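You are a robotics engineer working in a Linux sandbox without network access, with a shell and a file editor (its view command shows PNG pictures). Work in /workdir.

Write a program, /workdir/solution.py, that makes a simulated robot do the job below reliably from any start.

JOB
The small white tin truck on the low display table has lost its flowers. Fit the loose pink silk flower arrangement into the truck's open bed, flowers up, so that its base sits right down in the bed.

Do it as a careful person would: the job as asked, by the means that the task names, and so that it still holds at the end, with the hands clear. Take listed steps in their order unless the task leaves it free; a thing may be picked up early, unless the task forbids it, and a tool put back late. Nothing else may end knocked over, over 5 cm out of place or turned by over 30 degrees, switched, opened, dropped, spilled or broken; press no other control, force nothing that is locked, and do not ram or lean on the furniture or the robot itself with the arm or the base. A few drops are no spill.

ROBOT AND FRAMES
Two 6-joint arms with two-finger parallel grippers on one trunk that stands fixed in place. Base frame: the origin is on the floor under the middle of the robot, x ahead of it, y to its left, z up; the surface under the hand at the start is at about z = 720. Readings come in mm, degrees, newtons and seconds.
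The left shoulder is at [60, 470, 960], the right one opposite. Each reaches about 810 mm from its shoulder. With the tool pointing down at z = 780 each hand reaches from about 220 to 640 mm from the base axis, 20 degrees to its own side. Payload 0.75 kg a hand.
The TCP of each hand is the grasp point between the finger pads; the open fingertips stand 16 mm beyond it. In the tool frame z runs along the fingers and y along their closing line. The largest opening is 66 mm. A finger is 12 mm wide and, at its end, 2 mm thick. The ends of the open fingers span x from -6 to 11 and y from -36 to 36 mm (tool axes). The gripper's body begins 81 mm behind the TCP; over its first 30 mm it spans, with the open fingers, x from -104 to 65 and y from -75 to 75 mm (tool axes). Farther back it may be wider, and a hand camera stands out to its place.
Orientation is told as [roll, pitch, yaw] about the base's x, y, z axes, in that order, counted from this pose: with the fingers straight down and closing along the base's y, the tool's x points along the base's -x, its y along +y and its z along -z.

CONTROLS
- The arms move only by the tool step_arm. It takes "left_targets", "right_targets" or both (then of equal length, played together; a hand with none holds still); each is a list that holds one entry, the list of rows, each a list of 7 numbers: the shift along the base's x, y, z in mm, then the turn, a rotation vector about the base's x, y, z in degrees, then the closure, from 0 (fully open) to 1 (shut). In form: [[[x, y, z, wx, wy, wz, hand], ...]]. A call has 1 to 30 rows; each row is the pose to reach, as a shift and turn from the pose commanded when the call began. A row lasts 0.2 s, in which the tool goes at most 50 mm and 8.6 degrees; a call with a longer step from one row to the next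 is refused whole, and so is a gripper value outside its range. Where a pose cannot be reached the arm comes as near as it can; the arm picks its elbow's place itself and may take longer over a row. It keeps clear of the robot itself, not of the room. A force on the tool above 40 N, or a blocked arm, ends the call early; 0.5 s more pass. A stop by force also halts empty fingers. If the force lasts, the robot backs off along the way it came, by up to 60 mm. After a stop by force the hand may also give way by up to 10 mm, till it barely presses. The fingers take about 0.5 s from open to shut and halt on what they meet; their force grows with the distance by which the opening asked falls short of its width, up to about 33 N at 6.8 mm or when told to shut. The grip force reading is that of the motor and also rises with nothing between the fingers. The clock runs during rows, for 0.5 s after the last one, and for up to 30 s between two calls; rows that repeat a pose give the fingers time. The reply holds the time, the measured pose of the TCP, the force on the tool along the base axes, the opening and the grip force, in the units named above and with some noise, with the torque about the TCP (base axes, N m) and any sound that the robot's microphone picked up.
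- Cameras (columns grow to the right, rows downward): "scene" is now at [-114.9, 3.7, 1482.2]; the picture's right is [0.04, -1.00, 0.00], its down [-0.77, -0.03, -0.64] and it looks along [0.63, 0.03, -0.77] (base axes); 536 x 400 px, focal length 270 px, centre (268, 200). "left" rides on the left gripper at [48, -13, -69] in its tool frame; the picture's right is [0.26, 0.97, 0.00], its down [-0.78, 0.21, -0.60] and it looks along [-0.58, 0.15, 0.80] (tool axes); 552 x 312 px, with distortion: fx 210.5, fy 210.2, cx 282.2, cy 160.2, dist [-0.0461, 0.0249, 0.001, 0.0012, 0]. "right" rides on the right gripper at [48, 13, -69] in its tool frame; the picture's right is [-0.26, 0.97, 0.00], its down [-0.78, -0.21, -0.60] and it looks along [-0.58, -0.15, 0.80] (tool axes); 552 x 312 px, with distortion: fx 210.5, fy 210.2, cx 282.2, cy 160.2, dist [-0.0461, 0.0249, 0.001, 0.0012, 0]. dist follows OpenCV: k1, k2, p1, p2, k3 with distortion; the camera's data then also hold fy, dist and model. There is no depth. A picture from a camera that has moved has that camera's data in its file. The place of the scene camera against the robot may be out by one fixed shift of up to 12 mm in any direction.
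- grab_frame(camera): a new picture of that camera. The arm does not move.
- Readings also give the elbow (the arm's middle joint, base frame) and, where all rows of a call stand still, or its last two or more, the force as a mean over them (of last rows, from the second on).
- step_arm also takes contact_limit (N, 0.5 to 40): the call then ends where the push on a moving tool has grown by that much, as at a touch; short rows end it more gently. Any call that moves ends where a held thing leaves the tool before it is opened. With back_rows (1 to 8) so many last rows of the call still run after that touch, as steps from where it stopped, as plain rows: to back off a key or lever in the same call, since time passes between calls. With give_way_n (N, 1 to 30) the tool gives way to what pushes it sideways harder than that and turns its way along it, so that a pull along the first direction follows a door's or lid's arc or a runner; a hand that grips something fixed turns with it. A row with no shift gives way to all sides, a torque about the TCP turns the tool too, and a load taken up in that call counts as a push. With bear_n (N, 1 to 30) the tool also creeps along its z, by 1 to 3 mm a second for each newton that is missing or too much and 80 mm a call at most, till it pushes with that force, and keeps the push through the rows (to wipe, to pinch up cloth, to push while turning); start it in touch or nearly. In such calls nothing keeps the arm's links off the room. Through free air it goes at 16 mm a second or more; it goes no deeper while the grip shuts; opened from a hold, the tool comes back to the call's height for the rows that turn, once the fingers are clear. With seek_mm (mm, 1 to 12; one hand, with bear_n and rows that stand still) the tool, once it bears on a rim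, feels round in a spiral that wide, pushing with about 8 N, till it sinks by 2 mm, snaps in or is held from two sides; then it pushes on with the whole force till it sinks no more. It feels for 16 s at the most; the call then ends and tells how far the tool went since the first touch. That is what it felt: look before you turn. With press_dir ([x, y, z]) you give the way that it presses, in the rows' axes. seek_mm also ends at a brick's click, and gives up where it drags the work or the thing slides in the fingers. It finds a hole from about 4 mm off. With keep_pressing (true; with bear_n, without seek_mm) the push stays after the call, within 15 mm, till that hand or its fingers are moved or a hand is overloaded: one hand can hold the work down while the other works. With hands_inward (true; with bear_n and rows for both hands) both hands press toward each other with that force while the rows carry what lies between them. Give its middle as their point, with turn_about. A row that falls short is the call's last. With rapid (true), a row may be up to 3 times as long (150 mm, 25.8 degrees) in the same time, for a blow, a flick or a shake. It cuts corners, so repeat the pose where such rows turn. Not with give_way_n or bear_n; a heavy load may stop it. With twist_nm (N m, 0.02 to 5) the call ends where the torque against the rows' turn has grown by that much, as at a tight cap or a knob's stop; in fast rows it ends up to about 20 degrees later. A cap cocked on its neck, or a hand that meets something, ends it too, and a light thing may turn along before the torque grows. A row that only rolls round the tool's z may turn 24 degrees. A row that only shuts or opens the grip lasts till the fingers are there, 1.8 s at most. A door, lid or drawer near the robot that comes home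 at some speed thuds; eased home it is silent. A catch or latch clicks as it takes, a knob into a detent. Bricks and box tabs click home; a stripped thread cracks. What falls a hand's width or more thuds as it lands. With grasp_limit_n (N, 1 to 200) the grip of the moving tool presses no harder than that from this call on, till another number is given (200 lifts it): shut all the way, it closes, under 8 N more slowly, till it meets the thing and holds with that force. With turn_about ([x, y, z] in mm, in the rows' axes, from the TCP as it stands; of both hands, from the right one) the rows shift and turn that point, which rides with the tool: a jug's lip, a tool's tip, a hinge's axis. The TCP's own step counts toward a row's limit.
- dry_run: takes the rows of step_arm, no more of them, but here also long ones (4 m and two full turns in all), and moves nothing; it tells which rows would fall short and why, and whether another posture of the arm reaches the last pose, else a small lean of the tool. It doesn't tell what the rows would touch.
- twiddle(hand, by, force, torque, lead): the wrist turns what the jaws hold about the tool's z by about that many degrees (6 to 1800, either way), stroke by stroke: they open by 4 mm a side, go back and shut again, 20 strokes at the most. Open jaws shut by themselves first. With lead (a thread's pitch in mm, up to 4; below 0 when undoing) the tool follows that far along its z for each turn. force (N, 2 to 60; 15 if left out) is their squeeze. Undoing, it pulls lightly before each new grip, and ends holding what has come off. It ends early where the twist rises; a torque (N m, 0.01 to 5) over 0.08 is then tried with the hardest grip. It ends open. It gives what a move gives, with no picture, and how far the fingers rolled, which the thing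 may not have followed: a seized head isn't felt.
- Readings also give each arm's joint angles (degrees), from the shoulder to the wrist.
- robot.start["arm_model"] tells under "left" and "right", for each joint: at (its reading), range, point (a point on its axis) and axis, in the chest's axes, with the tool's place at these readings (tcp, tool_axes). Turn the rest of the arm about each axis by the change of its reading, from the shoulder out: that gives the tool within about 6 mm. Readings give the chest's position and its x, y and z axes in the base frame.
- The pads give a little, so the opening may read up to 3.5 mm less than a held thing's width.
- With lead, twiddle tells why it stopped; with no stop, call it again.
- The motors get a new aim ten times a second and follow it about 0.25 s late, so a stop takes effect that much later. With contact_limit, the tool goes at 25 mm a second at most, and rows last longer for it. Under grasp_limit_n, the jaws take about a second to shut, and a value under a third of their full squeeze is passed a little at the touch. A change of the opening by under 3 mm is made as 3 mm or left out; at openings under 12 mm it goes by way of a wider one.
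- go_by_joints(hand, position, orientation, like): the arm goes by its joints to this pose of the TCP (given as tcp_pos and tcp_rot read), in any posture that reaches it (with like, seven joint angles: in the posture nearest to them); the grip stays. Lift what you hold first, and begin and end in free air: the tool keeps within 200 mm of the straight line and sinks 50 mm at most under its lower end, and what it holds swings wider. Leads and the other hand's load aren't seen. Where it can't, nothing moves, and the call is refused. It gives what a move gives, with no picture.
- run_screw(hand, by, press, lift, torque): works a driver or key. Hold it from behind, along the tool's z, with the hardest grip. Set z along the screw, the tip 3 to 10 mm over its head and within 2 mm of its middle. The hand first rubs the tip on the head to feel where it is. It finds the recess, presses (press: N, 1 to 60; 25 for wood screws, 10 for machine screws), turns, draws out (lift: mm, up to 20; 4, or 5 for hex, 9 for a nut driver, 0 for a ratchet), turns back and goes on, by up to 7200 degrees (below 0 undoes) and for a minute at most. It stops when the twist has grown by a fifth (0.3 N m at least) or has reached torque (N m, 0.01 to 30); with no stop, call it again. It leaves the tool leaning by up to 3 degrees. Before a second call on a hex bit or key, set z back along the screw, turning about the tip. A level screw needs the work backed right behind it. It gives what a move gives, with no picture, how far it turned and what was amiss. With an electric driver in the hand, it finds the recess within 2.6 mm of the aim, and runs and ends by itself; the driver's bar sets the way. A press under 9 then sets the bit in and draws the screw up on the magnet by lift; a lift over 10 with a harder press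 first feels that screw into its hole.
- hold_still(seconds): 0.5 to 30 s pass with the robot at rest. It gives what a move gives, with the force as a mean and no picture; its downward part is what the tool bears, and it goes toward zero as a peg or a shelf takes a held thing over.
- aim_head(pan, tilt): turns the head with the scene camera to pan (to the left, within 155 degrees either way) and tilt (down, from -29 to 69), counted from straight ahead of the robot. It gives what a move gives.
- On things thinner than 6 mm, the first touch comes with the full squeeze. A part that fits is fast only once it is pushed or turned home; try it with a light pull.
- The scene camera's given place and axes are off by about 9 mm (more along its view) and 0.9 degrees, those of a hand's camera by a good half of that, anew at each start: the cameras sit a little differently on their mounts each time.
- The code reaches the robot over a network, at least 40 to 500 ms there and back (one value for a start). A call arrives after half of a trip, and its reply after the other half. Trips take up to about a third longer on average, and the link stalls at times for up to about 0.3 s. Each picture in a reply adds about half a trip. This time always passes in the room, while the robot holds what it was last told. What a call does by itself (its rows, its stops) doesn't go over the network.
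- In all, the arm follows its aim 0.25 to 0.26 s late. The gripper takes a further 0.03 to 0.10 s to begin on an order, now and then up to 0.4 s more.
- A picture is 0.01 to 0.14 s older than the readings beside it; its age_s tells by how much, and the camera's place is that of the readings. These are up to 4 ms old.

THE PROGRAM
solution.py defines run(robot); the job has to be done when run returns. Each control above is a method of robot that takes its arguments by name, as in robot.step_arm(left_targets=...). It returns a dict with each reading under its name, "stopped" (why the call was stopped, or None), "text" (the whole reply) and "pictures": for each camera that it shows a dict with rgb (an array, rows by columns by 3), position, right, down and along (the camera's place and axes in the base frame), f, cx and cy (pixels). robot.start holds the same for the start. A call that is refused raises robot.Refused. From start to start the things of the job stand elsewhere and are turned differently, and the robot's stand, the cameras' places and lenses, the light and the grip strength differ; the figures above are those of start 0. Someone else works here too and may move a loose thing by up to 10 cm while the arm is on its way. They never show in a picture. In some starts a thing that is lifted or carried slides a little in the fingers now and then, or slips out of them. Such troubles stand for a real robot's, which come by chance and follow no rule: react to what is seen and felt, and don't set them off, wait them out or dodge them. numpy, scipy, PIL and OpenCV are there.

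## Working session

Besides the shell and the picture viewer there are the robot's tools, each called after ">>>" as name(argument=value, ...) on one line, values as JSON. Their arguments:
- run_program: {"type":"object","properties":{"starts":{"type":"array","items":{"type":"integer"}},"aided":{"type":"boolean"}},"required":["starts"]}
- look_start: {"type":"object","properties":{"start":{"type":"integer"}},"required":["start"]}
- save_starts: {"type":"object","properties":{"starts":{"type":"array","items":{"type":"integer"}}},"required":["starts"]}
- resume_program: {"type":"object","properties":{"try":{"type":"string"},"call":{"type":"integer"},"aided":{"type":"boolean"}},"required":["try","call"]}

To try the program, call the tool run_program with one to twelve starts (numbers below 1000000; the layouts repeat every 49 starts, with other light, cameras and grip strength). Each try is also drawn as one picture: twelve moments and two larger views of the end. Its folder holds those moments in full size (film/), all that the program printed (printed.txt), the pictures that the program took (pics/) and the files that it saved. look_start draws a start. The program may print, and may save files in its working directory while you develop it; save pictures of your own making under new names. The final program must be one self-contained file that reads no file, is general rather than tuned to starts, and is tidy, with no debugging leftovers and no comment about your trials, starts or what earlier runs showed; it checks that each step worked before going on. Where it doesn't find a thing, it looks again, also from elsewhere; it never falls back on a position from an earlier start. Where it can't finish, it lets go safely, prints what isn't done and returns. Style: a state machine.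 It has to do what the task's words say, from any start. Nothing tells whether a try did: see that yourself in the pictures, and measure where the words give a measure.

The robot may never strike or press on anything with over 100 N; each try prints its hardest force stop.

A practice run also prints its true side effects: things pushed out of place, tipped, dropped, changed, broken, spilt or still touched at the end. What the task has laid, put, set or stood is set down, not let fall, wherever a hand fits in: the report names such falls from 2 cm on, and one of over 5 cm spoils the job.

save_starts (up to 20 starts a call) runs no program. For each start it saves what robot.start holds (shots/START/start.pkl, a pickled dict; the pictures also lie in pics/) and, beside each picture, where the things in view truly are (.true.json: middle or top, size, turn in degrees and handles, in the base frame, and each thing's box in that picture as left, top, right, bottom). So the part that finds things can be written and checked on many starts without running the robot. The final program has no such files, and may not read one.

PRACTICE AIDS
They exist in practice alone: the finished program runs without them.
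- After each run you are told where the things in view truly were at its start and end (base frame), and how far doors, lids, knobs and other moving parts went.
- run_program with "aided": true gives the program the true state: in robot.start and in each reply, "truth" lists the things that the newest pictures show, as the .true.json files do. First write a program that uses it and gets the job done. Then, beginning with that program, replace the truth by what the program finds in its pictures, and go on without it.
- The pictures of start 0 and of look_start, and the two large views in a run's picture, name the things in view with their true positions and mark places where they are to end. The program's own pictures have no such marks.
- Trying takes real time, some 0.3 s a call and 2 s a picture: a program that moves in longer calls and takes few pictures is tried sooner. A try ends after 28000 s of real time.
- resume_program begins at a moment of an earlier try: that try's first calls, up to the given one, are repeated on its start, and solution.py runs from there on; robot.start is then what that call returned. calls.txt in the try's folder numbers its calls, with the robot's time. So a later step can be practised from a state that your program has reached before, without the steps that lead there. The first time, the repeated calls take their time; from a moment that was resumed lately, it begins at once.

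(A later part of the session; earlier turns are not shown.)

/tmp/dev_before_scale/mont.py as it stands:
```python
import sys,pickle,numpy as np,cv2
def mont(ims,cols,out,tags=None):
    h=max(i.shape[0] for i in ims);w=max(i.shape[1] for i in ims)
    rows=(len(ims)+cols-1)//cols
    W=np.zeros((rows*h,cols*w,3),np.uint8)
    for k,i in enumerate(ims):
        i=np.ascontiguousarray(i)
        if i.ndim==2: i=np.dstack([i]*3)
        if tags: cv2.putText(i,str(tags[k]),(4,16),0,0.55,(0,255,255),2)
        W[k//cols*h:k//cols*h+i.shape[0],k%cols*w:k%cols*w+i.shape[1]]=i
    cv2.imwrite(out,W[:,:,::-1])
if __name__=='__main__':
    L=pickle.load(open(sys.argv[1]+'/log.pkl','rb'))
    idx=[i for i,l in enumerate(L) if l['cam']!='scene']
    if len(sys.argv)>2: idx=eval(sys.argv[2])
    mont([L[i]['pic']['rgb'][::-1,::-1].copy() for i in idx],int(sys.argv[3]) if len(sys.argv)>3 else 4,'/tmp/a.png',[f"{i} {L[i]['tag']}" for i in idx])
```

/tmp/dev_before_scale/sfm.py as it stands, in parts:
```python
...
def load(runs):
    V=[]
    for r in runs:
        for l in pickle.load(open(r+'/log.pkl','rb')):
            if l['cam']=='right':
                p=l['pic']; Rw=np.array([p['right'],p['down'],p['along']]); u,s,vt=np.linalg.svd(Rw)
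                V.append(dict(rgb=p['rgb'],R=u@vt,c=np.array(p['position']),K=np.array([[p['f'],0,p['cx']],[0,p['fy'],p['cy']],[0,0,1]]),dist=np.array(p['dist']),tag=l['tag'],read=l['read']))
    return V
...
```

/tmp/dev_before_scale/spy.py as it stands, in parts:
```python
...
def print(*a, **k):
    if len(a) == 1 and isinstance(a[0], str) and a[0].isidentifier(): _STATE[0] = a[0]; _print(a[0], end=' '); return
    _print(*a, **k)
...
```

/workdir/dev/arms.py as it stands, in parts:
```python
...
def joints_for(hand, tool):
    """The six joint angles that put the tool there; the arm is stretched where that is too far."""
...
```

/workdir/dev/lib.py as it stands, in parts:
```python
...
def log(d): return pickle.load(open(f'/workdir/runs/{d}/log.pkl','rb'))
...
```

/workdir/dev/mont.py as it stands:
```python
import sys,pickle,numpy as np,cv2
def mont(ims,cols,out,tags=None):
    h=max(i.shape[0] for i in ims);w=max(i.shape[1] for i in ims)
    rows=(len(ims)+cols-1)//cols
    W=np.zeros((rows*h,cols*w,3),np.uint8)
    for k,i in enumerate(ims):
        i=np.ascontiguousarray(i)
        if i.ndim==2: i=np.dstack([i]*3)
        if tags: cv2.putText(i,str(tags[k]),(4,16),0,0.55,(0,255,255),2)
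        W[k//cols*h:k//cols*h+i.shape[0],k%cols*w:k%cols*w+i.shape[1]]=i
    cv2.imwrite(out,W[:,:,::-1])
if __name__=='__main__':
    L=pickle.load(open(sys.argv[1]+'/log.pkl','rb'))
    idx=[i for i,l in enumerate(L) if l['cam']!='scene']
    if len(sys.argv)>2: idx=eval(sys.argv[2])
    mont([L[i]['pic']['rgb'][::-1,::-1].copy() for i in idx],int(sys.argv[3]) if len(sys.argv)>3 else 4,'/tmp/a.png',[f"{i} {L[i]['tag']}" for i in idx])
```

```bash
cd /workdir/dev; head -30 ../runs/057_start145/trace.txt | cut -c1-230; python3 summ.py 057
```

```text
survey@0 #0s #1s true [-183 -218 0] y6 t0 B[260 401 751 45] 
sight_truck@7 #2r #3l 
look@31 #4l F9.7 true [-183 -218 0] y6 t0 B[260 401 751 45] 
choose@37 left True -19 10 
approach@43 #5l H12.5 true [-183 -218 0] y6 t0 B[260 401 751 45] 
grasp@48 gap 8.4 
lift@56 [STOP: stopped in row 3 (left hand): the held thing left the tool; the commanded pose is now the ] 
recover@58 g0.0> 
survey@63 #6s true [-195 -217 0] y7 t0 B[260 401 751 45] 
sight_truck@68 #7r #8l #9l 
look@98 #10l F8.2 true [-195 -217 0] y7 t0 B[260 401 751 45] 
choose@106 left False -19 10 
approach@106 #11l H11.6 true [-195 -217 0] y7 t0 B[260 401 751 45] 
grasp@112 gap 8.4 
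stage@121 [STOP: stopped in row 7 (left hand): the held thing left the tool; the commanded pose is now the ] 
recover@124 g0.0> 
survey@129 #12s true [-107 -186 0] y-1 t0 B[260 401 751 45] 
sight_truck@133 #13r #14l 
look@151 #15l F11.1 true [-107 -186 0] y-1 t0 B[260 401 751 45] 
choose@157 left True -19 10 
approach@163 #16l H13.0 true [-107 -186 0] y-1 t0 B[260 401 751 45] 
grasp@167 gap 21.7 g21.7> 
approach@180 #17l H11.9 true [-108 -190 0] y2 t0 B[260 401 751 45] 
grasp@182 gap 8.2 
lift@190 gap 8.2 
carry_over@192 [STOP: stopped in row 6 (left hand): the held thing left the tool; the commanded pose is now the ] 
recover@194 g0.0> 
survey@200 #18s true [-139 -143 14] y-28 t65 B[260 401 751 45] 
sight_truck@204 #19r #20l #21l 
131 S T l a g8.4 st l l a g8.4 ^ A2 E t n3 W2(68/0/-0) LOW3(48/-0/-2) I1(48/-0/-2) P1(34/0/0) I1(27/-1/-1) OK B (14, 7, -2)
133 S2 T l a g8.4 st l l a g8.4 ^ A2 E t n W2(66/-1/-2) LOW3(46/1/0) I1(32/-0/0) OK B (4, 2, 0)
134 S T l a a g8.3 st l l a g8.5 ^ A2 E t n W2(69/-1/-0) LOW1(66/-0/-1) I1(66/0/-1) P1(31/-0/-0) I1(30/0/-0) OK B (5, -2, 1)
135 S T l a g8.4 st l l a g8.4 ^ A2 E t n W2(64/-0/-0) LOW2(58/-0/-1) I1(57/-0/-1) P1(28/-1/-0) I1(34/0/0) OK B (8, 8, -3)
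136 S T l a g8.6 st l l a g8.6 ^ A3 E t n3 W1(69/-2/-1) LOW2(58/-0/-2) I1(57/0/-3) P1(56/1/-3) I1(56/0/-2) P1(56/1/-3) I1(55/-0/-3) P3(31/0/-0) I1(29/-1/-1) OK B (13, -1, 1)
137 S T l a g8.5 st l l a g8.3 ^ A2 E t n2 W2(71/-0/0) E LOW5(38/-0/-1) I1(34/0/0) OK B (8, 5, -1)
138 S T l a g8.4 st l l a g8.1 ^ A2 E t n W3(69/1/-1) LOW3(56/1/-1) I1(56/2/-2) P3(32/0/-0) I1(29/-1/-0) OK B (8, 9, -3)
139 S T l a g8.4 st l l a g8.4 ^ A2 E t n2 W3(66/0/-1) LOW2(59/-1/-2) I1(57/-1/-2) P1(33/0/-0) I1(34/0/-0) OK B (6, 9, -3)
140 S T l a g8.5 st l l a g8.1 st l a g8.5 ^ A2 E t n W3(71/0/-0) E LOW1(69/-1/2) I1(35/0/0) OK B (6, 4, -1)
141 S T l a g8.7 st l l a g8.5 ^ A2 E t n W3(66/0/-0) LOW2(56/0/-2) I1(56/0/-2) P1(34/0/-0) I1(35/0/-0) OK B (4, 2, -1)
145 S2 T l a g8.4 ^! REC S T l a g8.4 st! REC S T l a g21.7 a g8.2 ^ ! REC S T l3 S T l3 S T l3 S T l3 S T l3 S T l3 S T l3 S T l3 S T l3 S T l3 S T l3 B (0, 0, 0)
146 S T l a g8.5 st l l a g8.5 ^ ! REC S T l3 S T l2 a g7.2 a g8.5 ^ A4!F E t n3 W2(70/-0/-1) LOW5(38/0/-2) I1(32/-0/-0) OK B (8, 6, -2)
```

View /workdir/runs/057_start145/film.png

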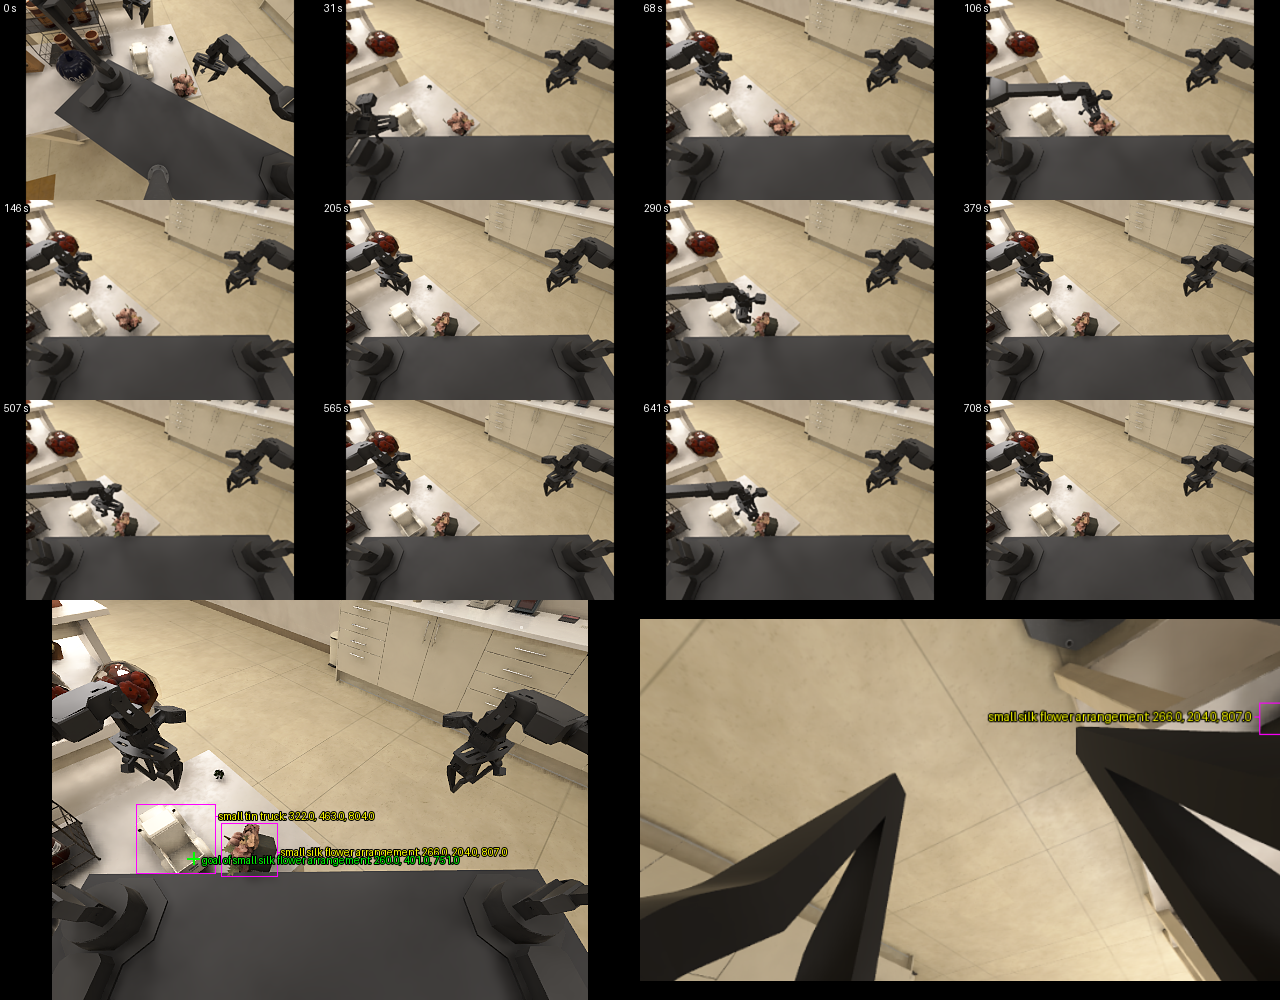

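```bash
cd /workdir/dev; ls -d ../runs/*_start47 ../runs/*_start96; for d in ../runs/0[34]*_start47 ../runs/0[34]*_start96; do [ -f $d/trace.txt ] && python3 summ.py $(basename $d | cut -c1-3) 2>/dev/null| grep "^\(47\|96\) "; done; sed -n 30,34p ../runs/057_start145/trace.txt; python3 - <<'E'
from lib import *
from mont import mont
M=pickle.load(open('/workdir/runs/057_start145/moves.pkl','rb'))
for m in M:
    if m['state'] in('lift','stage','carry_over','grasp'): print(m['state'],m['hand'],m['start'][:3,3],[g[:3,3].round().tolist() for g in m['goals']][:4],m['end'][:3,3],m['ok'],m['gap'],joints_for(m['hand'],m['end']))
L=log('057_start145')
mont([L[i]['pic']['rgb'][::-1,::-1].copy() for i in (5,16,17,22,23,24)],3,'/tmp/a.png')
E
```

```text
../runs/038_start47
47 S2 T l a g8.4 ^ A3 E t W3(66/-1/-0) LOW3(33/0/-1) I1(32/0/-0) OK B (2, 2, 0)
sight_truck@204 #19r #20l #21l 
look@234 #22l F4.6 #23l F3.6 #24l F4.7 D3.9 D14.3 D5.8 true [-139 -143 14] y-28 t65 B[260 401 751 45] 
survey@250 #25s true [-139 -143 14] y-28 t65 B[260 401 751 45] 
sight_truck@257 #26r #27l 
look@275 #28l F4.5 #29l F4.7 #30l F4.6 D2.4 D14.6 D-7.5 true [-139 -143 14] y-28 t65 B[260 401 751 45] 
grasp left [255.7  94.4 901. ] [[259.0, 89.0, 890.0]] [257.3  91.6 887.3] True 30.0 [ 67.2  21.   95.7 -11.1  65.4 107. ]
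grasp left [257.3  91.6 887.3] [[259.0, 89.0, 852.0]] [259.7  90.9 853. ] True 30.0 [ 67.   23.9  98.5 -12.   58.8 108.7]
grasp left [259.7  90.9 853. ] [[259.0, 89.0, 852.0]] [259.1  87.4 852.6] True 30.0 [ 67.1  24.2  97.9 -11.6  58.8 108.4]
lift left [258.4  86.8 852.7] [[258.0, 87.0, 878.0]] [259.7  85.2 880.4] False 0.0 [ 67.1  21.9  95.8 -11.1  63.  107.2]
grasp left [245.2  86.6 901.3] [[250.0, 81.0, 889.0]] [249.1  83.2 887. ] True 30.0 [ 68.8  22.   94.2 -11.4  66.5 109.2]
grasp left [249.1  83.2 887. ] [[250.0, 81.0, 851.0]] [251.   83.  852.8] True 30.2 [ 68.6  24.7  97.3 -12.4  59.8 111. ]
grasp left [251.   83.  852.8] [[250.0, 81.0, 851.0]] [251.3  79.8 852.7] True 30.2 [ 68.7  25.   96.7 -12.1  59.7 110.5]
stage left [250.4  78.5 852.4] [[250.0, 78.0, 868.0], [265.0, 104.0, 868.0], [279.0, 129.0, 868.0], [292.0, 155.0, 868.0]] [317.  200.3 871.1] False 0.0 [ 51.3  10.9 114.9 -11.9  51.1  87.8]
grasp left [283.6 173.1 901. ] [[287.0, 168.0, 890.0]] [285.3 171.  887.8] True 30.0 [ 58.5  10.8 111.2 -12.2  57.5  93.1]
grasp left [285.3 171.  887.8] [[287.0, 168.0, 852.0]] [286.5 171.4 851.6] True 30.0 [ 58.3  14.3 114.6 -13.7  49.7  95. ]
grasp left [286.5 171.4 851.6] [[287.0, 168.0, 852.0]] [286.5 167.5 852.6] True 30.0 [ 58.4  14.7 113.6 -12.9  50.3  94.2]
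grasp left [287.4 165.6 853.3] [[287.0, 166.0, 908.0]] [286.7 164.4 911.3] True 29.6 [ 58.6   8.5 109.4 -11.4  59.6  91.8]
grasp left [283.2 176.5 902.9] [[287.0, 161.0, 891.0]] [286.  159.  888.4] True 29.6 [ 59.   12.3 108.8 -11.3  58.2  95.6]
grasp left [286.  159.  888.4] [[287.0, 161.0, 853.0]] [285.4 165.1 850.3] True 29.7 [ 58.7  15.8 112.4 -12.5  51.7  97.8]
grasp left [285.4 165.1 850.3] [[287.0, 161.0, 853.0]] [287.6 158.3 851.9] True 29.6 [ 59.2  16.3 111.3 -13.2  51.6  97.9]
lift left [288.2 156.8 852.8] [[288.0, 157.0, 878.0]] [289.  154.5 881.2] True 8.2 [ 59.2  13.4 108.9 -12.2  56.2  96.6]
carry_over left [289.  154.5 881.2] [[289.0, 154.0, 961.0], [230.0, 215.0, 973.0], [212.0, 352.0, 973.0]] [233.8 215.  977.1] False 0.0 [ 62.4  -8.5 116.3 -10.9  70.7  95.6]ls: cannot access '../runs/*_start96': No such file or directory
```

```bash
cd /workdir; ls; ls dev; wc -l dev/*.py; cat dev/build.sh
```

```text
dev
pics
runs
shots
solution.py
start0
tab.py
arm0.py
arms.py
ba.pkl
ba.py
ba3.pkl
ba3.py
ba_obj.pkl
base.py
block.py
block_old.py
box.pkl
boxfit.py
build.sh
cloud.pkl
common.py
crop.py
depth.pkl
dots.pkl
dots.py
dots2.npy
dots2.py
e1.py
e10.py
e11.py
e12.py
e13.py
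e14.py
e15.py
e16.py
e17.py
e18.py
e19.py
e2.py
e20.py
e3.py
e4.py
e5.py
e6.py
e7.py
e8.py
e9.py
edge.py
edge_old.py
fing.py
flow.py
fuse.py
gan.py
geom.py
job.py
job_044.py
job_old.py
kin.py
lib.py
match.pkl
mock.py
mock_stubs.py
mont.py
mvs.py
plan.py
plan_old.py
plot.py
reach.py
scan.pkl
scan.py
sfm.py
spy.py
summ.py
tF.pkl
tP.pkl
tail.sh
tcal.py
tcal2.py
tcover.py
tcover2.py
tfall.py
tfall2.py
tfall3.py
tfall4.py
tfall5.py
tforce.py
tipres.pkl
tips.pkl
tips.py
tips2.py
tland0.py
tland1.py
tland2.py
tlead.py
tload.py
tmv.py
tmv2.py
tobs.py
toff.py
tov.py
tplan.py
tpoor.py
tr.sh
tright.py
truck.py
truck_old.py
tstage.py
tstat.py
ttau.py
twedge.py
v2
views.py
x.py
x_topple.py
    58 dev/arm0.py
   170 dev/arms.py
    72 dev/ba.py
    82 dev/ba3.py
    39 dev/base.py
    71 dev/block.py
    77 dev/block_old.py
    52 dev/boxfit.py
    12 dev/common.py
     8 dev/crop.py
    49 dev/dots.py
    56 dev/dots2.py
    20 dev/e1.py
    20 dev/e10.py
    21 dev/e11.py
    12 dev/e12.py
    39 dev/e13.py
    11 dev/e14.py
     8 dev/e15.py
    22 dev/e16.py
    26 dev/e17.py
    22 dev/e18.py
    25 dev/e19.py
    24 dev/e2.py
    29 dev/e20.py
    26 dev/e3.py
    23 dev/e4.py
    36 dev/e5.py
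    30 dev/e6.py
    18 dev/e7.py
    27 dev/e8.py
    16 dev/e9.py
    99 dev/edge.py
    91 dev/edge_old.py
    41 dev/fing.py
   119 dev/flow.py
    30 dev/fuse.py
    13 dev/gan.py
   157 dev/geom.py
   473 dev/job.py
   450 dev/job_044.py
   312 dev/job_old.py
    19 dev/kin.py
    33 dev/lib.py
    67 dev/mock.py
     7 dev/mock_stubs.py
    16 dev/mont.py
    33 dev/mvs.py
   174 dev/plan.py
   154 dev/plan_old.py
     8 dev/plot.py
    35 dev/reach.py
    23 dev/scan.py
    52 dev/sfm.py
   106 dev/spy.py
    16 dev/summ.py
    44 dev/tcal.py
    34 dev/tcal2.py
    20 dev/tcover.py
    13 dev/tcover2.py
    13 dev/tfall.py
    18 dev/tfall2.py
     7 dev/tfall3.py
    11 dev/tfall4.py
    18 dev/tfall5.py
    11 dev/tforce.py
    27 dev/tips.py
    52 dev/tips2.py
    19 dev/tland0.py
    44 dev/tland1.py
    29 dev/tland2.py
    22 dev/tlead.py
    22 dev/tload.py
    10 dev/tmv.py
    23 dev/tmv2.py
    24 dev/tobs.py
    28 dev/toff.py
    14 dev/tov.py
    12 dev/tplan.py
    22 dev/tpoor.py
    13 dev/tright.py
    79 dev/truck.py
    88 dev/truck_old.py
    14 dev/tstage.py
     9 dev/tstat.py
    34 dev/ttau.py
    12 dev/twedge.py
    11 dev/views.py
     8 dev/x.py
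    28 dev/x_topple.py
  4562 total
cd /workdir/dev; cat geom.py flow.py edge.py block.py truck.py fing.py arms.py plan.py job.py $1 > ../solution.py; python3 -c "import runpy;runpy.run_path('../solution.py')"
```

```bash
cd /workdir; cat dev/plan.py
```

```text
# ---------------------------------------------------------------- planning

TABLE = 720.0
PLATFORM_EDGE = 180.0               # the robot's own platform reaches this far over the table
# The arrangement is held by its upright fern, the only part that is both narrow and firm.
FERN = np.array([-36.8, 1.0, 120.5])
FERN_FORWARD = np.array([0.95, -0.32, 0.0])
# Grips on the fern, best first: the hand's heading, its lean that way and, if any, its lean to the side.
PLACING_GRIPS = [(-19, 10), (-19, 15), (-19, 20), (-19, 0), (-19, 26)]
FAR_GRIP = (-19, 33)
GRIPS = [*PLACING_GRIPS, (161, 0), (161, -10), (161, 10), (-19, -10), (161, -20), (161, -27), FAR_GRIP,
         (161, 20), (161, 27), (161, 33), *itertools.product((-19, 161), (0, 26), (8, -8))]
PUMPKIN_TOP = np.array([0.0, -6.0, 126.0])          # the firm place to press on, nearly over the wheel arches
PLACER, WATCHER = HANDS             # one hand lowers the arrangement into the bed, the other one's camera guides it
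FOOTPRINT = np.array([(x, side * y, 0) for side in (1, -1) for x, y in
                      [(-87, 10), (-82, 35), (-70, 60), (-45, 68), (-20, 72), (15, 68), (45, 62), (70, 60), (93, 52)]])
# Poses of the arrangement in the truck's frame.
ARRIVAL = pose([-22, 0, BED_RIM + 33])
HOVER = pose([1.0, -1.5, BED_RIM + 12])
SEATED = pose([0.5, 0, BED_FLOOR])
RESTING = [SEATED, pose([0, 0, 58]), pose([0, -3, 69], (-8, -4, 0)), pose([0, 3, 69], (8, -4, 0))]
BED_MIDDLE = np.array([-10.0, 0.0, BED_RIM + 10])
GRIPPER_BODY = np.array(list(itertools.product((-104, -50, 0, 65), (-60, 0, 60), (-81, -111))))
SKIM = 16.0                         # how high it is carried while it is moved about on the table

Plan = namedtuple("Plan", "hand grip path into_bed")


def grip_pose(heading, lean, side=0):
    """The tool's pose in the arrangement's frame: fingertips at the fern's foot, pads across its thickest part."""
    return pointing(FERN, heading, lean) @ pose(turn=(side, 0, 0)) @ pose([-5, 0, -12])


def pressing_pose(body, flowers):
    """The placer's pose with the tips of its shut fingers on the pumpkin, as upright as its reach allows."""
    tools = [pointing(carry(flowers, PUMPKIN_TOP), yaw_of(flowers) - 19, lean) @ pose([-3, 0, -16])
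             for lean in range(10, 41, 5)]
    return next((tool for tool in tools if body.reaches(PLACER, raised(tool, 40), raised(tool, -40))), tools[-1])


def bearing(hand, place):
    """The heading from that arm's shoulder to the place."""
    x, y = (place - carry(MIRROR[hand], SHOULDER))[:2]
    return np.degrees(np.arctan2(y, x))


def parking(hand):
    place = carry(MIRROR[hand], [300, -350, 1060])
    return pointing(place, bearing(hand, place), 0)


def facing(body, hand, tool, target, distance):
    """The tool moved, without turning, to where its camera has the target ahead of the fingertips."""
    mount = body.mount[hand]
    sight = mount[:3, :3] @ unit(np.array([0, -0.33, 1]))
    return pose(target, tool[:3, :3]) @ pose(-distance * sight - mount[:3, 3])


def vantages(body, hand, target, headings, leans, distances):
    """Tool poses within reach that show the target."""
    tools = (facing(body, hand, pointing(target, heading, lean), target, distance)
             for distance, lean, heading in itertools.product(distances, leans, headings))
    return (tool for tool in tools if body.reaches(hand, tool, spare=6))


def hands_apart(tool, *others):
    """The least distance between the grippers' bodies' middles."""
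    return min(size(carry(tool, [0, 0, -110]) - carry(other, [0, 0, -110])) for other in others)


def clearances(flowers, truck):
    """How far the arrangement's outline stays from the truck and from the platform; below 0 where they overlap."""
    points = carry(flowers, FOOTPRINT)
    beyond = np.abs(carry(inverse(truck), points)[:, :2] - [88, 0]) - [150, 64]
    from_truck = size(np.maximum(beyond, 0), axis=1) + np.minimum(beyond.max(1), 0)
    return np.array([from_truck.min(), points[:, 0].min() - PLATFORM_EDGE])


def way_to_bed(flowers, truck):
    """The arrangement's poses on the way up and over the bed, coming from behind the cab."""
    start = inverse(truck) @ flowers
    (x, y, z), yaw, height = start[:3, 3], yaw_of(start), ARRIVAL[2, 3]
    above = upright([x, y, max(z, height - 12)], yaw)
    beside = upright([min(x, -30), np.clip(y, -110, 110), height], yaw / 2)
    return [truck @ stop for stop in (above, beside, ARRIVAL)]


def plan_placing(body, flowers, truck, grips=PLACING_GRIPS):
    """A plan to take the arrangement straight into the bed, if that is a short way that the placer can go."""
    start = inverse(truck) @ flowers
    if abs(yaw_of(start)) > 55 or start[0, 3] > 60 or size(start[:2, 3]) > 290:
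        return None
    path = way_to_bed(flowers, truck)
    stops = [raised(flowers, 55), flowers, *path, truck @ HOVER, truck @ SEATED]
    for spare, grip in itertools.product((9, 2), itertools.starmap(grip_pose, grips)):
        if body.reaches(PLACER, *(stop @ grip for stop in stops), spare=spare):
            return Plan(PLACER, grip, path, True)
    return None


def staging_spots(body, flowers, truck):
    """Poses on the table near the truck from which the placer can take the arrangement into the bed; best first."""
    spots = []
    for x, y, yaw in itertools.product(range(-220, 61, 10), range(-220, 221, 20), range(-45, 46, 15)):
        spot = truck @ upright([x, y, 0], yaw)
        spot[2, 3] = flowers[2, 3]
        room = clearances(spot, truck).min()
        cost = size([x, y]) + abs(yaw) + 0.2 * size(spot[:3, 3] - flowers[:3, 3]) - 2 * min(room, 55)
        spots.append((cost, room, spot))
    spots.sort(key=lambda entry: entry[0])
    for least_room, margin in ((35, 28), (30, 22), (30, 12), (22, 0)):
        for _, room, spot in spots:
            beyond = shifted(spot, upright(np.zeros(3), bearing(PLACER, spot[:3, 3]))[:3, 0] * margin)
            if room >= least_room and plan_placing(body, beyond, truck) and plan_placing(body, spot, truck):
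                yield spot


def skimming_ways(flowers, spot, truck):
    """Paths just over the table from the arrangement's pose to the spot that keep clear of the truck."""
    turn = wrapped(yaw_of(spot) - yaw_of(flowers))
    least = np.min([(25, 25), clearances(flowers, truck) - 4, clearances(spot, truck) - 1], axis=0)
    away = unit((flowers[:3, 3] - carry(truck, TRUCK_MIDDLE)) * [1, 1, 0])
    for detour, angle in itertools.product((0, 30, 60), (turn, turn - 360 * np.sign(turn))):
        shares = np.linspace(0, 1, max(6, int(abs(angle) / 20) + 2))
        path = [upright(flowers[:3, 3] + share * (spot - flowers)[:3, 3] + detour * np.sin(np.pi * share) * away,
                        yaw_of(flowers) + share * angle) for share in shares]
        if abs(angle) < 240 and all((clearances(stop, truck) >= least).all() for stop in path):
            yield path


def plan_staging(body, flowers, truck, hands):
    """A plan to move the arrangement along the table to a staging spot."""
    picks = [(hand, grip) for hand in hands for grip in itertools.starmap(grip_pose, GRIPS)
             if body.reaches(hand, flowers @ grip, raised(flowers, 55) @ grip)]
    for spot in staging_spots(body, flowers, truck) if picks else ():
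        for path, (hand, grip) in itertools.product(skimming_ways(flowers, spot, truck), picks):
            if body.reaches(hand, *(raised(stop, SKIM) @ grip for stop in path[::-1]), raised(spot, 55) @ grip):
                return Plan(hand, grip, path, False)
    return None


def watch_places(body, truck, placer_tools):
    """Poses from which the watcher sees the bed and keeps clear of the placer; best first."""
    for heading in yaw_of(truck) + np.array([55, 64, 47, 72, 40]):
        tools = vantages(body, WATCHER, carry(truck, BED_MIDDLE), [heading], (40, 45, 50), (305, 330, 360, 390))
        yield from itertools.islice((tool for tool in tools if hands_apart(tool, *placer_tools) > 222), 1)


def standby(watch, placer_tools):
    """The watcher's pose swung aside about its shoulder till it is well out of the placer's way."""
    swung = (upright(SHOULDER, -swing) @ shifted(watch, -SHOULDER) for swing in range(0, 61, 5))
    return next((tool for tool in swung if hands_apart(tool, *placer_tools) > 280), parking(WATCHER))


def clears_truck(tool, truck):
    """Whether the gripper's body stays off the truck."""
    x, y, z = carry(inverse(truck) @ tool, GRIPPER_BODY).T
    return not ((x > -70) & (x < 245) & (np.abs(y) < 72) & (z < np.where(x < 48, BED_RIM, CAB_TOP) + 5)).any()


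def righting_way(body, hand, fallen, truck, lean):
    """Tool poses that press the fallen block's upper side down and back, so that it rolls onto its foot."""
    touch = carry(fallen, [0, BLOCK[1] / 2, 19])
    frame = upright([*touch[:2], truck[2, 3]], yaw_of(fallen @ inverse(tipped(FALLEN_TILT))))
    height = touch[2] - truck[2, 3]
    tips = carry(frame, [(-10, 0, height + 90), (9, 0, height + 20), (-20, 0, 38), (-50, 0, 45), (-75, 0, 160)])
    for side, swing in itertools.product((0, 15, -15, 30, -30), (0, 180)):
        axes = (frame @ pose(turn=(side, -lean, 0)) @ upright(np.zeros(3), swing) @ DOWN)[:3, :3]
        tools = [pose(tip, axes) @ pose([-3, 0, -16]) for tip in tips]
        if body.reaches(hand, *tools) and all(clears_truck(tool, truck) for tool in tools):
            return tools
    return None
```

```bash
cd /workdir; cat dev/job.py
```

```text
# ---------------------------------------------------------------- the job

BLOCK_CORNERS = np.array([(x, y, 0) for x in (-0.5, 0.5) for y in (-0.5, 0.5)]) * BLOCK
# Scores from which a fit is believed.
FOUND_TRUCK, GOOD_TRUCK, GOOD_BLOSSOMS, GOOD_OUTLINE = 42, 28, 6.6, 25
FERN_THICKNESS = 7.7, 9.5           # the gap between fingers that have the fern by its thickest part
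WEAK_HOLD = 7.3                     # under this gap the fern is on its way out of the fingers
LEAST_HOLD = 4.0                    # the fingers stay at least this far apart while they hold the fern
PATIENCE = 14                       # how often a state may be entered


class Stuck(Exception):
    """The job can't go on."""


class Lost(Exception):
    """The arrangement has left the fingers, or the watcher's sight."""


def side_heights(seen):
    """How high the block's right and left bottom edges are at the wheel arches."""
    return carry(seen, [[REAR_AXLE, side * BLOCK[1] / 2, 0] for side in (-1, 1)])[:, 2]


def in_bed(seen):
    return size(seen[:2, 3]) < 22 and seen[2, 3] < BED_RIM - 4


def roll_of(seen):
    return np.degrees(np.arcsin(seen[2, 1]))


def wedged(seen):
    """Whether the block has gone down between the wheel arches."""
    return in_bed(seen) and abs(roll_of(seen)) < 4 and side_heights(seen).max() < ARCH_TOP - 4


def seated(seen):
    return in_bed(seen) and carry(seen, BLOCK_CORNERS)[:, 2].max() < BED_FLOOR + 4.5


class Job:
    """A state machine: each state is a method that returns the next one."""

    def __init__(self, robot):
        self.body = Body(robot)
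        self.visits = Counter()
        self.truck = None           # the truck's pose as the scene camera has it
        self.truck_for = {}         # the same as each arm's own readings have it
        self.spot = None            # roughly where the flowers were last seen
        self.hand = None            # the hand that is at work
        self.flowers = None         # the arrangement's pose as that hand last saw it
        self.plan = None            # the move that is yet to be made with the arrangement
        self.grip = None            # the tool's pose in the frame of the arrangement that it holds
        self.poor_grasps = 0
        self.grip_offset = 0        # how far along the fern the next grasp is moved after a poor one
        self.watches = []           # poses from which the watcher looks at the bed; the first is in use
        self.watched = None         # the truck's pose as the watcher last saw it from there
        self.drift = np.eye(4)      # how far the work in the bed has moved the truck
        self.seen = None            # the arrangement's pose in the truck's frame as the watcher last saw it

    def run(self):
        state = self.survey
        while state:
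            self.visits[state.__name__] += 1
            if self.visits[state.__name__] > PATIENCE:
                raise Stuck(f"the step '{state.__name__}' keeps failing")
            try:
                state = state()
            except Lost:
                state = self.recover

    def give_up(self):
        """Set down what is held and take the hands away."""
        if self.plan and self.body.closure[self.hand] != OPEN:
            self.set_down()
        self.park(*HANDS)

    # ------------------------------------------------------------ helpers

    def park(self, *hands):
        for hand in hands:
            self.body.closure[hand] = OPEN
        self.body.move({hand: [parking(hand)] for hand in hands}, speed=200)
        if WATCHER in hands:
            self.watched = None

    def go_and_look(self, hand, tool):
        self.body.closure[hand] = OPEN
        self.body.move({hand: [tool]}, speed=200)
        return self.body.look(hand)

    def overviews(self):
        """Pictures of the table, from ever more places."""
        yield self.body.look("scene")
        for pan in (0, 30, -30):
            self.body.robot.aim_head(pan=pan, tilt=50)
            yield self.body.look("scene")
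        for hand in HANDS:
            yield self.go_and_look(hand, parking(hand) @ pose(turn=(0, -15, 0)))

    def close_views(self, hand, target, leans, distances):
        """Pictures of the target by that hand's camera, from up to three sides."""
        for swing in (0, 30, -30):
            heading = bearing(hand, target) + swing
            for tool in itertools.islice(vantages(self.body, hand, target, [heading], leans, distances), 1):
                yield self.go_and_look(hand, tool)

    def see_flowers(self, view, expected=None):
        """Take the standing arrangement's pose from this picture; False if it isn't found."""
        frame, score = (None, 0) if expected is None else locate_hanging(view, expected, np.inf)
        if score < GOOD_BLOSSOMS + 3:
            frame, score = best([(frame, score), locate_flowers(view, self.spot, 120)])
        if score < GOOD_BLOSSOMS:
            return False
        on_table = clearances(frame, self.truck_for[self.hand])[0] > -15 and tilt_of(frame) < 9
        self.flowers = self.body.learn_bias(self.hand, frame) if on_table else frame
        self.spot = carry(self.flowers, FLOWER_MIDDLE)
        return True

    def holding(self):
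        return self.body.closure[self.hand] == SHUT and self.body.gap(self.hand) >= LEAST_HOLD

    def held(self):
        """The pose of the arrangement that the hand holds."""
        return self.body.tool(self.hand) @ inverse(self.grip)

    def take_through(self, stops, **options):
        """Take the held arrangement through these poses; False if something stopped the arm."""
        tools = [stop @ self.grip for stop in stops]
        if not self.body.reaches(self.hand, *tools, spare=-4):
            raise Lost
        arrived = self.body.move({self.hand: tools}, **options)
        if not self.holding():
            raise Lost
        return arrived

    def pull_back(self):
        """How far to aim along the bed so as to undo the way that the truck has rolled."""
        return -np.clip(self.drift[0, 3], -8, 8)

    def nudge(self, *stops):
        """Ease the block through these places in the bed (y, z, roll), and watch where it gets to."""
        x = HOVER[0, 3] + 0.5 if self.seen[2, 3] > BED_RIM - 3 else self.pull_back()
        stops = [self.truck_for[PLACER] @ pose([x, y, z], (roll, 0, 0.3 + 0.1 * abs(y))) for y, z, roll in stops]
        self.take_through(stops, speed=10, turn_rate=6, touching=True)
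        self.watch_held()

    def sunk_to(self, height):
        """That height for the block, or one just under its present one if that is lower."""
        return min(height, self.seen[2, 3] - 0.3)

    def let_go(self):
        """Free the fern and rise straight off it."""
        self.spot = carry(self.held(), FLOWER_MIDDLE)
        self.body.set_fingers(self.hand, AJAR)
        self.body.move({self.hand: [raised(self.body.tool(self.hand), 55)]}, speed=80)
        self.body.set_fingers(self.hand, OPEN)

    def put_back(self):
        """Take the arrangement from the bed back to where it was picked up."""
        self.body.move({WATCHER: [parking(WATCHER)]}, speed=200)
        self.watched = None
        truck = self.truck_for[PLACER]
        here = inverse(truck) @ self.held()
        way_back = way_to_bed(self.flowers, truck)[::-1]
        stops = [raised(self.held(), max(ARRIVAL[2, 3] - here[2, 3], 0)), *way_back, raised(self.flowers, 30)]
        self.body.move({PLACER: [stop @ self.grip for stop in stops]}, speed=100)
        self.body.move({PLACER: [raised(self.flowers, 4) @ self.grip]}, speed=30)

    def set_down(self):
        """Let go of the arrangement; if it hangs free, put it back first."""
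        if self.holding() and self.plan.into_bed and not (self.seen is not None and in_bed(self.seen)):
            self.put_back()
        self.let_go()

    def bed_views(self):
        """The watcher's pictures of the bed: from where it is, then from its other places."""
        for _ in self.watches:
            if self.watched is None:
                self.body.move({WATCHER: self.watches[:1]}, speed=200)
            yield self.body.look(WATCHER)
            self.watches, self.watched = self.watches[1:] + self.watches[:1], None

    def watch_bed(self, *expected):
        """Let the watcher see the arrangement, which is near one of these poses in the truck's frame."""
        for view in self.bed_views():
            truck, score = track_truck(view, self.truck_for[WATCHER])
            if score < GOOD_TRUCK:
                continue
            if self.watched is not None:
                moved = inverse(self.watched) @ truck
                moved = upright(moved[:3, 3] * [1, 1, 0], yaw_of(moved))
                self.drift, self.truck_for[PLACER] = self.drift @ moved, self.truck_for[PLACER] @ moved
            self.watched = self.truck_for[WATCHER] = truck
            rim = carry(truck, [0, 0, BED_RIM])[2]
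            flowers, score = best(locate_hanging(view, truck @ guess, rim) for guess in expected)
            if score >= GOOD_BLOSSOMS:
                self.seen = inverse(truck) @ flowers
                return
        raise Lost

    def watch_held(self):
        """Watch the held arrangement, and take up how it sits in the fingers and where the truck stands."""
        self.watch_bed(inverse(self.truck_for[PLACER]) @ self.held())
        tool = self.body.tool(PLACER)
        held = pose(tool[:3, 3], (self.truck_for[PLACER] @ self.seen)[:3, :3]) @ pose(-self.grip[:3, 3])
        self.grip, self.truck_for[PLACER] = inverse(held) @ tool, held @ inverse(self.seen)

    # ------------------------------------------------------------ states

    def survey(self):
        """With the hands out of the way, find the truck and the flowers."""
        self.park(*HANDS)
        self.spot = self.plan = None
        for view in self.overviews():
            if self.truck is None:
                truck, score = search_truck(view, TABLE)
                if score >= FOUND_TRUCK:
                    middle = view.at_height(view.project(carry(truck, TRUCK_MIDDLE)), TABLE + TRUCK_MIDDLE[2])[0]
                    self.truck = upright(middle, yaw_of(truck)) @ pose(-TRUCK_MIDDLE)
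            if self.spot is None:
                self.spot = search_flowers(view, TABLE)
            if self.truck is not None and self.spot is not None:
                self.hand = max(HANDS, key=lambda hand: -size(self.spot - carry(MIRROR[hand], SHOULDER)))
                return self.sight_truck
        raise Stuck("the truck wasn't found" if self.truck is None else "the flowers weren't found")

    def sight_truck(self):
        """Let each hand see where the truck stands by its own readings."""
        for hand in (OTHER[self.hand], self.hand):
            for view in self.close_views(hand, carry(self.truck, BED_MIDDLE), (25, 35, 45), (320, 380, 440)):
                truck, score = locate_truck(view, self.truck)
                if score >= GOOD_TRUCK:
                    yaw = None if hand in self.truck_for else yaw_of(self.truck)
                    self.truck_for[hand] = self.body.learn_bias(hand, truck, yaw)
                    break
            else:
                self.truck = None
                return self.survey
            if hand != self.hand:
                self.park(hand)
        return self.look

    def look(self):
        """Find the arrangement's pose from above; if no picture shows it standing, see whether it has fallen over."""
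        views = []
        for view in self.close_views(self.hand, self.spot, (0, 12, 24, 36), (200, 240)):
            if self.see_flowers(view):
                return self.choose
            views.append(view)
        fallen, score = best(locate_fallen(view, self.spot, self.truck_for[self.hand][2, 3]) for view in views)
        if score < GOOD_OUTLINE:
            return self.survey
        self.flowers, self.plan = fallen, None
        return self.stand_up

    def stand_up(self):
        """Roll the fallen arrangement back onto its foot, with whichever hand can."""
        fallen = inverse(self.truck_for[self.hand]) @ self.flowers
        for lean, hand in itertools.product((30, 23, 16), (self.hand, OTHER[self.hand])):
            truck = self.truck_for[hand]
            tools = righting_way(self.body, hand, truck @ fallen, truck, lean)
            if tools:
                self.park(OTHER[hand])
                self.body.closure[hand] = SHUT
                self.body.move({hand: tools[:2]})
                self.body.move({hand: tools[2:]}, speed=35, touching=True)
                self.park(hand)
                return self.survey
        raise Stuck("the arrangement has fallen over where no hand can stand it up")

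    def choose(self):
        """Plan to take the arrangement into the bed, or else to a spot from where that can be done."""
        body, hand, other = self.body, self.hand, OTHER[self.hand]
        truck = self.truck_for[hand]
        bound_to_stage = hand != PLACER and self.plan is not None
        self.plan = (not bound_to_stage and plan_placing(body, self.flowers, truck)
                     or plan_staging(body, self.flowers, truck, (hand, other))
                     or plan_placing(body, self.flowers, truck, grips=[FAR_GRIP]))
        if self.plan is None:
            raise Stuck("no hand can reach the arrangement's fern")
        if self.plan.hand != hand:
            self.spot = carry(self.truck_for[other] @ inverse(truck), self.spot)
            self.park(hand)
            self.hand = other
            return self.look
        if self.plan.into_bed:
            at_bed = [truck @ stop @ self.plan.grip for stop in (ARRIVAL, SEATED)]
            self.watches, self.watched = list(watch_places(body, self.truck_for[WATCHER], at_bed)), None
            if not self.watches:
                raise Stuck("the other hand finds no place to watch the bed from")
            if in_bed(inverse(truck) @ self.flowers):
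                body.move({PLACER: [raised(at_bed[0], 20)]})
                return self.inspect
            on_way = [stop @ self.plan.grip for stop in (self.flowers, *self.plan.path)]
            body.move({WATCHER: [standby(self.watches[0], on_way)]}, speed=200)
        return self.approach

    def approach(self):
        """Look again from close by, with the hand already turned for the grasp, or else leaning less."""
        planned = self.flowers
        for turn, distance in ((0, 175), (20, 195)):
            tool = facing(self.body, self.hand, planned @ self.plan.grip @ pose(turn=(0, turn, 0)), self.spot, distance)
            if self.see_flowers(self.go_and_look(self.hand, tool), planned):
                moved = step_between(planned, self.flowers)
                return self.choose if size(moved[:3]) > 30 or abs(moved[5]) > 12 else self.grasp
        return self.look

    def grasp(self):
        """Put the fingers down on both sides of the fern and shut them; the gap tells how well they have it."""
        body, hand = self.body, self.hand
        self.grip = shifted(self.plan.grip, self.grip_offset * FERN_FORWARD)
        goal = self.flowers @ self.grip
        body.closure[hand] = AJAR
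        body.move({hand: [raised(goal, 38)]})
        if body.settle(hand, goal):
            body.set_fingers(hand, SHUT)
            self.grip = inverse(self.flowers) @ body.tool(hand)
            gap, (thin, thick) = body.gap(hand), FERN_THICKNESS
            if thin - 0.6 * self.poor_grasps <= gap <= thick + 2 * self.poor_grasps and self.holding():
                self.poor_grasps = self.grip_offset = 0
                return self.lift if self.plan.into_bed else self.stage
            self.poor_grasps += 1
            self.grip_offset = np.clip(self.grip_offset + (3 if gap < thin else -4), -6, 6) if gap > 6.2 else 0
        self.let_go()
        return self.approach

    def stage(self):
        """Move the arrangement just over the table to the planned spot and set it down."""
        height = self.flowers[2, 3] - self.plan.path[0][2, 3]
        stops = [self.flowers] + [raised(stop, height) for stop in self.plan.path[1:]]
        self.take_through([raised(stop, SKIM) for stop in stops])
        resting = self.held()
        self.take_through([raised(resting, self.flowers[2, 3] + 5 - resting[2, 3])], speed=40)
        self.let_go()
        self.plan = None
        return self.look

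    def lift(self):
        """Lift the arrangement a little, to see that the hold is good."""
        if self.watched is not None:
            self.watch_held()
            return self.enter
        self.seen = None
        self.take_through([raised(self.flowers, 25)], speed=80)
        if self.body.gap(PLACER) > WEAK_HOLD or self.visits["lift"] > 4:
            return self.carry_over
        self.take_through([raised(self.flowers, 4)], speed=40)
        self.let_go()
        return self.approach

    def carry_over(self):
        """Carry the arrangement over the bed."""
        arrived = self.take_through(way_to_bed(self.held(), self.truck_for[PLACER]), speed=130)
        return self.align if arrived else self.carry_over

    def align(self):
        """Bring the block level and square just over the bed's opening."""
        for _ in range(10):
            self.watch_held()
            corners = carry(self.seen, BLOCK_CORNERS)
            if (np.abs(corners - carry(HOVER, BLOCK_CORNERS)).max(0) < [3.5, 2.6, 7.0]).all():
                return self.enter
            lack = HOVER[2, 3] - 4 - corners[:, 2].min()
            stops = [raised(self.seen, lack), HOVER] if lack > 0 else [HOVER]
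            self.take_through([self.truck_for[PLACER] @ stop for stop in stops], speed=25, turn_rate=12)
        return self.recover

    def enter(self):
        """Bring the block down through the bed's opening, or up from a failed try, to just over the wheel arches."""
        height = self.seen[2, 3]
        over_opening = [(-2, height - 2, -1)] if height > BED_RIM else []
        self.nudge(*over_opening, (-2, ARCH_TOP + 6.5, -1.5))
        if self.seen[2, 3] > BED_RIM - 3:
            return self.align
        if height < ARCH_TOP and self.seen[2, 3] < ARCH_TOP - 1 and abs(roll_of(self.seen)) < 4:
            return self.lower                       # the truck came up with the block, so it is between the arches
        return self.tip_in

    def tip_in(self):
        """Slide the block down the right wall till it rests on that arch, with its left side dipping past the other."""
        if self.body.gap(PLACER) < WEAK_HOLD - 1:
            return self.recover
        right = -6.5 - np.clip(self.drift[1, 3] - 4, 0, 8)
        self.nudge((right, self.sunk_to(ARCH_TOP + 4.5), -3), (right, self.sunk_to(ARCH_TOP - 1.5), -4.3))
        if side_heights(self.seen)[1] > ARCH_TOP - 1 and self.seen[1, 3] < -1.5:
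            self.nudge((-6, ARCH_TOP - 3, -4.3))
        return self.lean if side_heights(self.seen)[1] < ARCH_TOP - 1 else self.enter

    def lean(self):
        """With its right edge just clear, push the block against the left arch till the truck yields."""
        start = self.drift[1, 3]
        for depth in (2.2, 2.7, 3.2):
            self.nudge((4, ARCH_TOP - depth, -4.5))
            left = side_heights(self.seen)[1]
            if left > ARCH_TOP + 0.5:
                return self.enter
            if self.drift[1, 3] > start + 1.5 and left < ARCH_TOP - 3.5:
                break
        return self.wedge

    def wedge(self):
        """Keep the block leaning on the left arch and level it, so that its right side goes down past the other."""
        for roll in (0.3, 0.8):
            self.nudge((6, self.sunk_to(ARCH_TOP - 5), roll))
            if wedged(self.seen) or roll_of(self.seen) > -1:
                break
        if not wedged(self.seen) and side_heights(self.seen)[1] < ARCH_TOP:
            self.nudge((3.5, ARCH_TOP - 9.5, 0.3))
        return self.lower if wedged(self.seen) else self.enter

    def lower(self):
        """Push the block down between the arches for as long as the fern bears it."""
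        while not seated(self.seen) and tilt_of(self.seen) < 3.5:
            height = self.seen[2, 3]
            self.nudge((0, max(height - 11, BED_FLOOR - 2), 0))
            if self.seen[2, 3] > height - 4:
                break
        self.let_go()
        return self.inspect

    def inspect(self):
        """With the hand off it, see how the arrangement sits in the bed; only the arches keep it from tipping."""
        self.watch_bed(*RESTING)
        if seated(self.seen):
            return self.finish
        if in_bed(self.seen) and abs(roll_of(self.seen)) < 5:
            return self.press
        self.flowers = self.truck_for[PLACER] @ self.seen
        self.spot = carry(self.flowers, FLOWER_MIDDLE)
        self.plan = plan_placing(self.body, self.flowers, self.truck_for[PLACER]) or self.plan
        return self.approach

    def press(self):
        """Press the arrangement home with the shut fingers on its pumpkin."""
        body = self.body
        body.closure[PLACER] = SHUT
        truck, start = self.truck_for[PLACER], self.seen[2, 3]
        top = pressing_pose(body, truck @ self.seen)
        body.move({PLACER: [raised(top, 40)]}, speed=80)
        body.move({PLACER: [raised(top, 12)]}, speed=40)
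        top = shifted(top, 0.5 * self.pull_back() * truck[:3, 0])
        for _ in range(5):
            height = self.seen[2, 3]
            body.move({PLACER: [raised(top, max(height - 16, BED_FLOOR - 7) - start)]}, speed=15, touching=True)
            self.watch_bed(raised(self.seen, -min(10, height - BED_FLOOR)), SEATED)
            if seated(self.seen) or self.seen[2, 3] > height - 2:
                break
        body.move({PLACER: [raised(body.tool(PLACER), 60)]}, speed=60)
        return self.inspect

    def recover(self):
        """Get the hand off the arrangement and look for it anew."""
        if self.body.closure[self.hand] == OPEN:
            return self.survey
        self.set_down()
        return self.survey if self.watched is None else self.inspect

    def finish(self):
        """Take the hands clear."""
        self.park(*HANDS)


def run(robot):
    job = Job(robot)
    try:
        job.run()
    except (Stuck, robot.Refused) as reason:
        print("Not done: the flowers don't sit in the truck's bed, because", reason)
        job.give_up()
```

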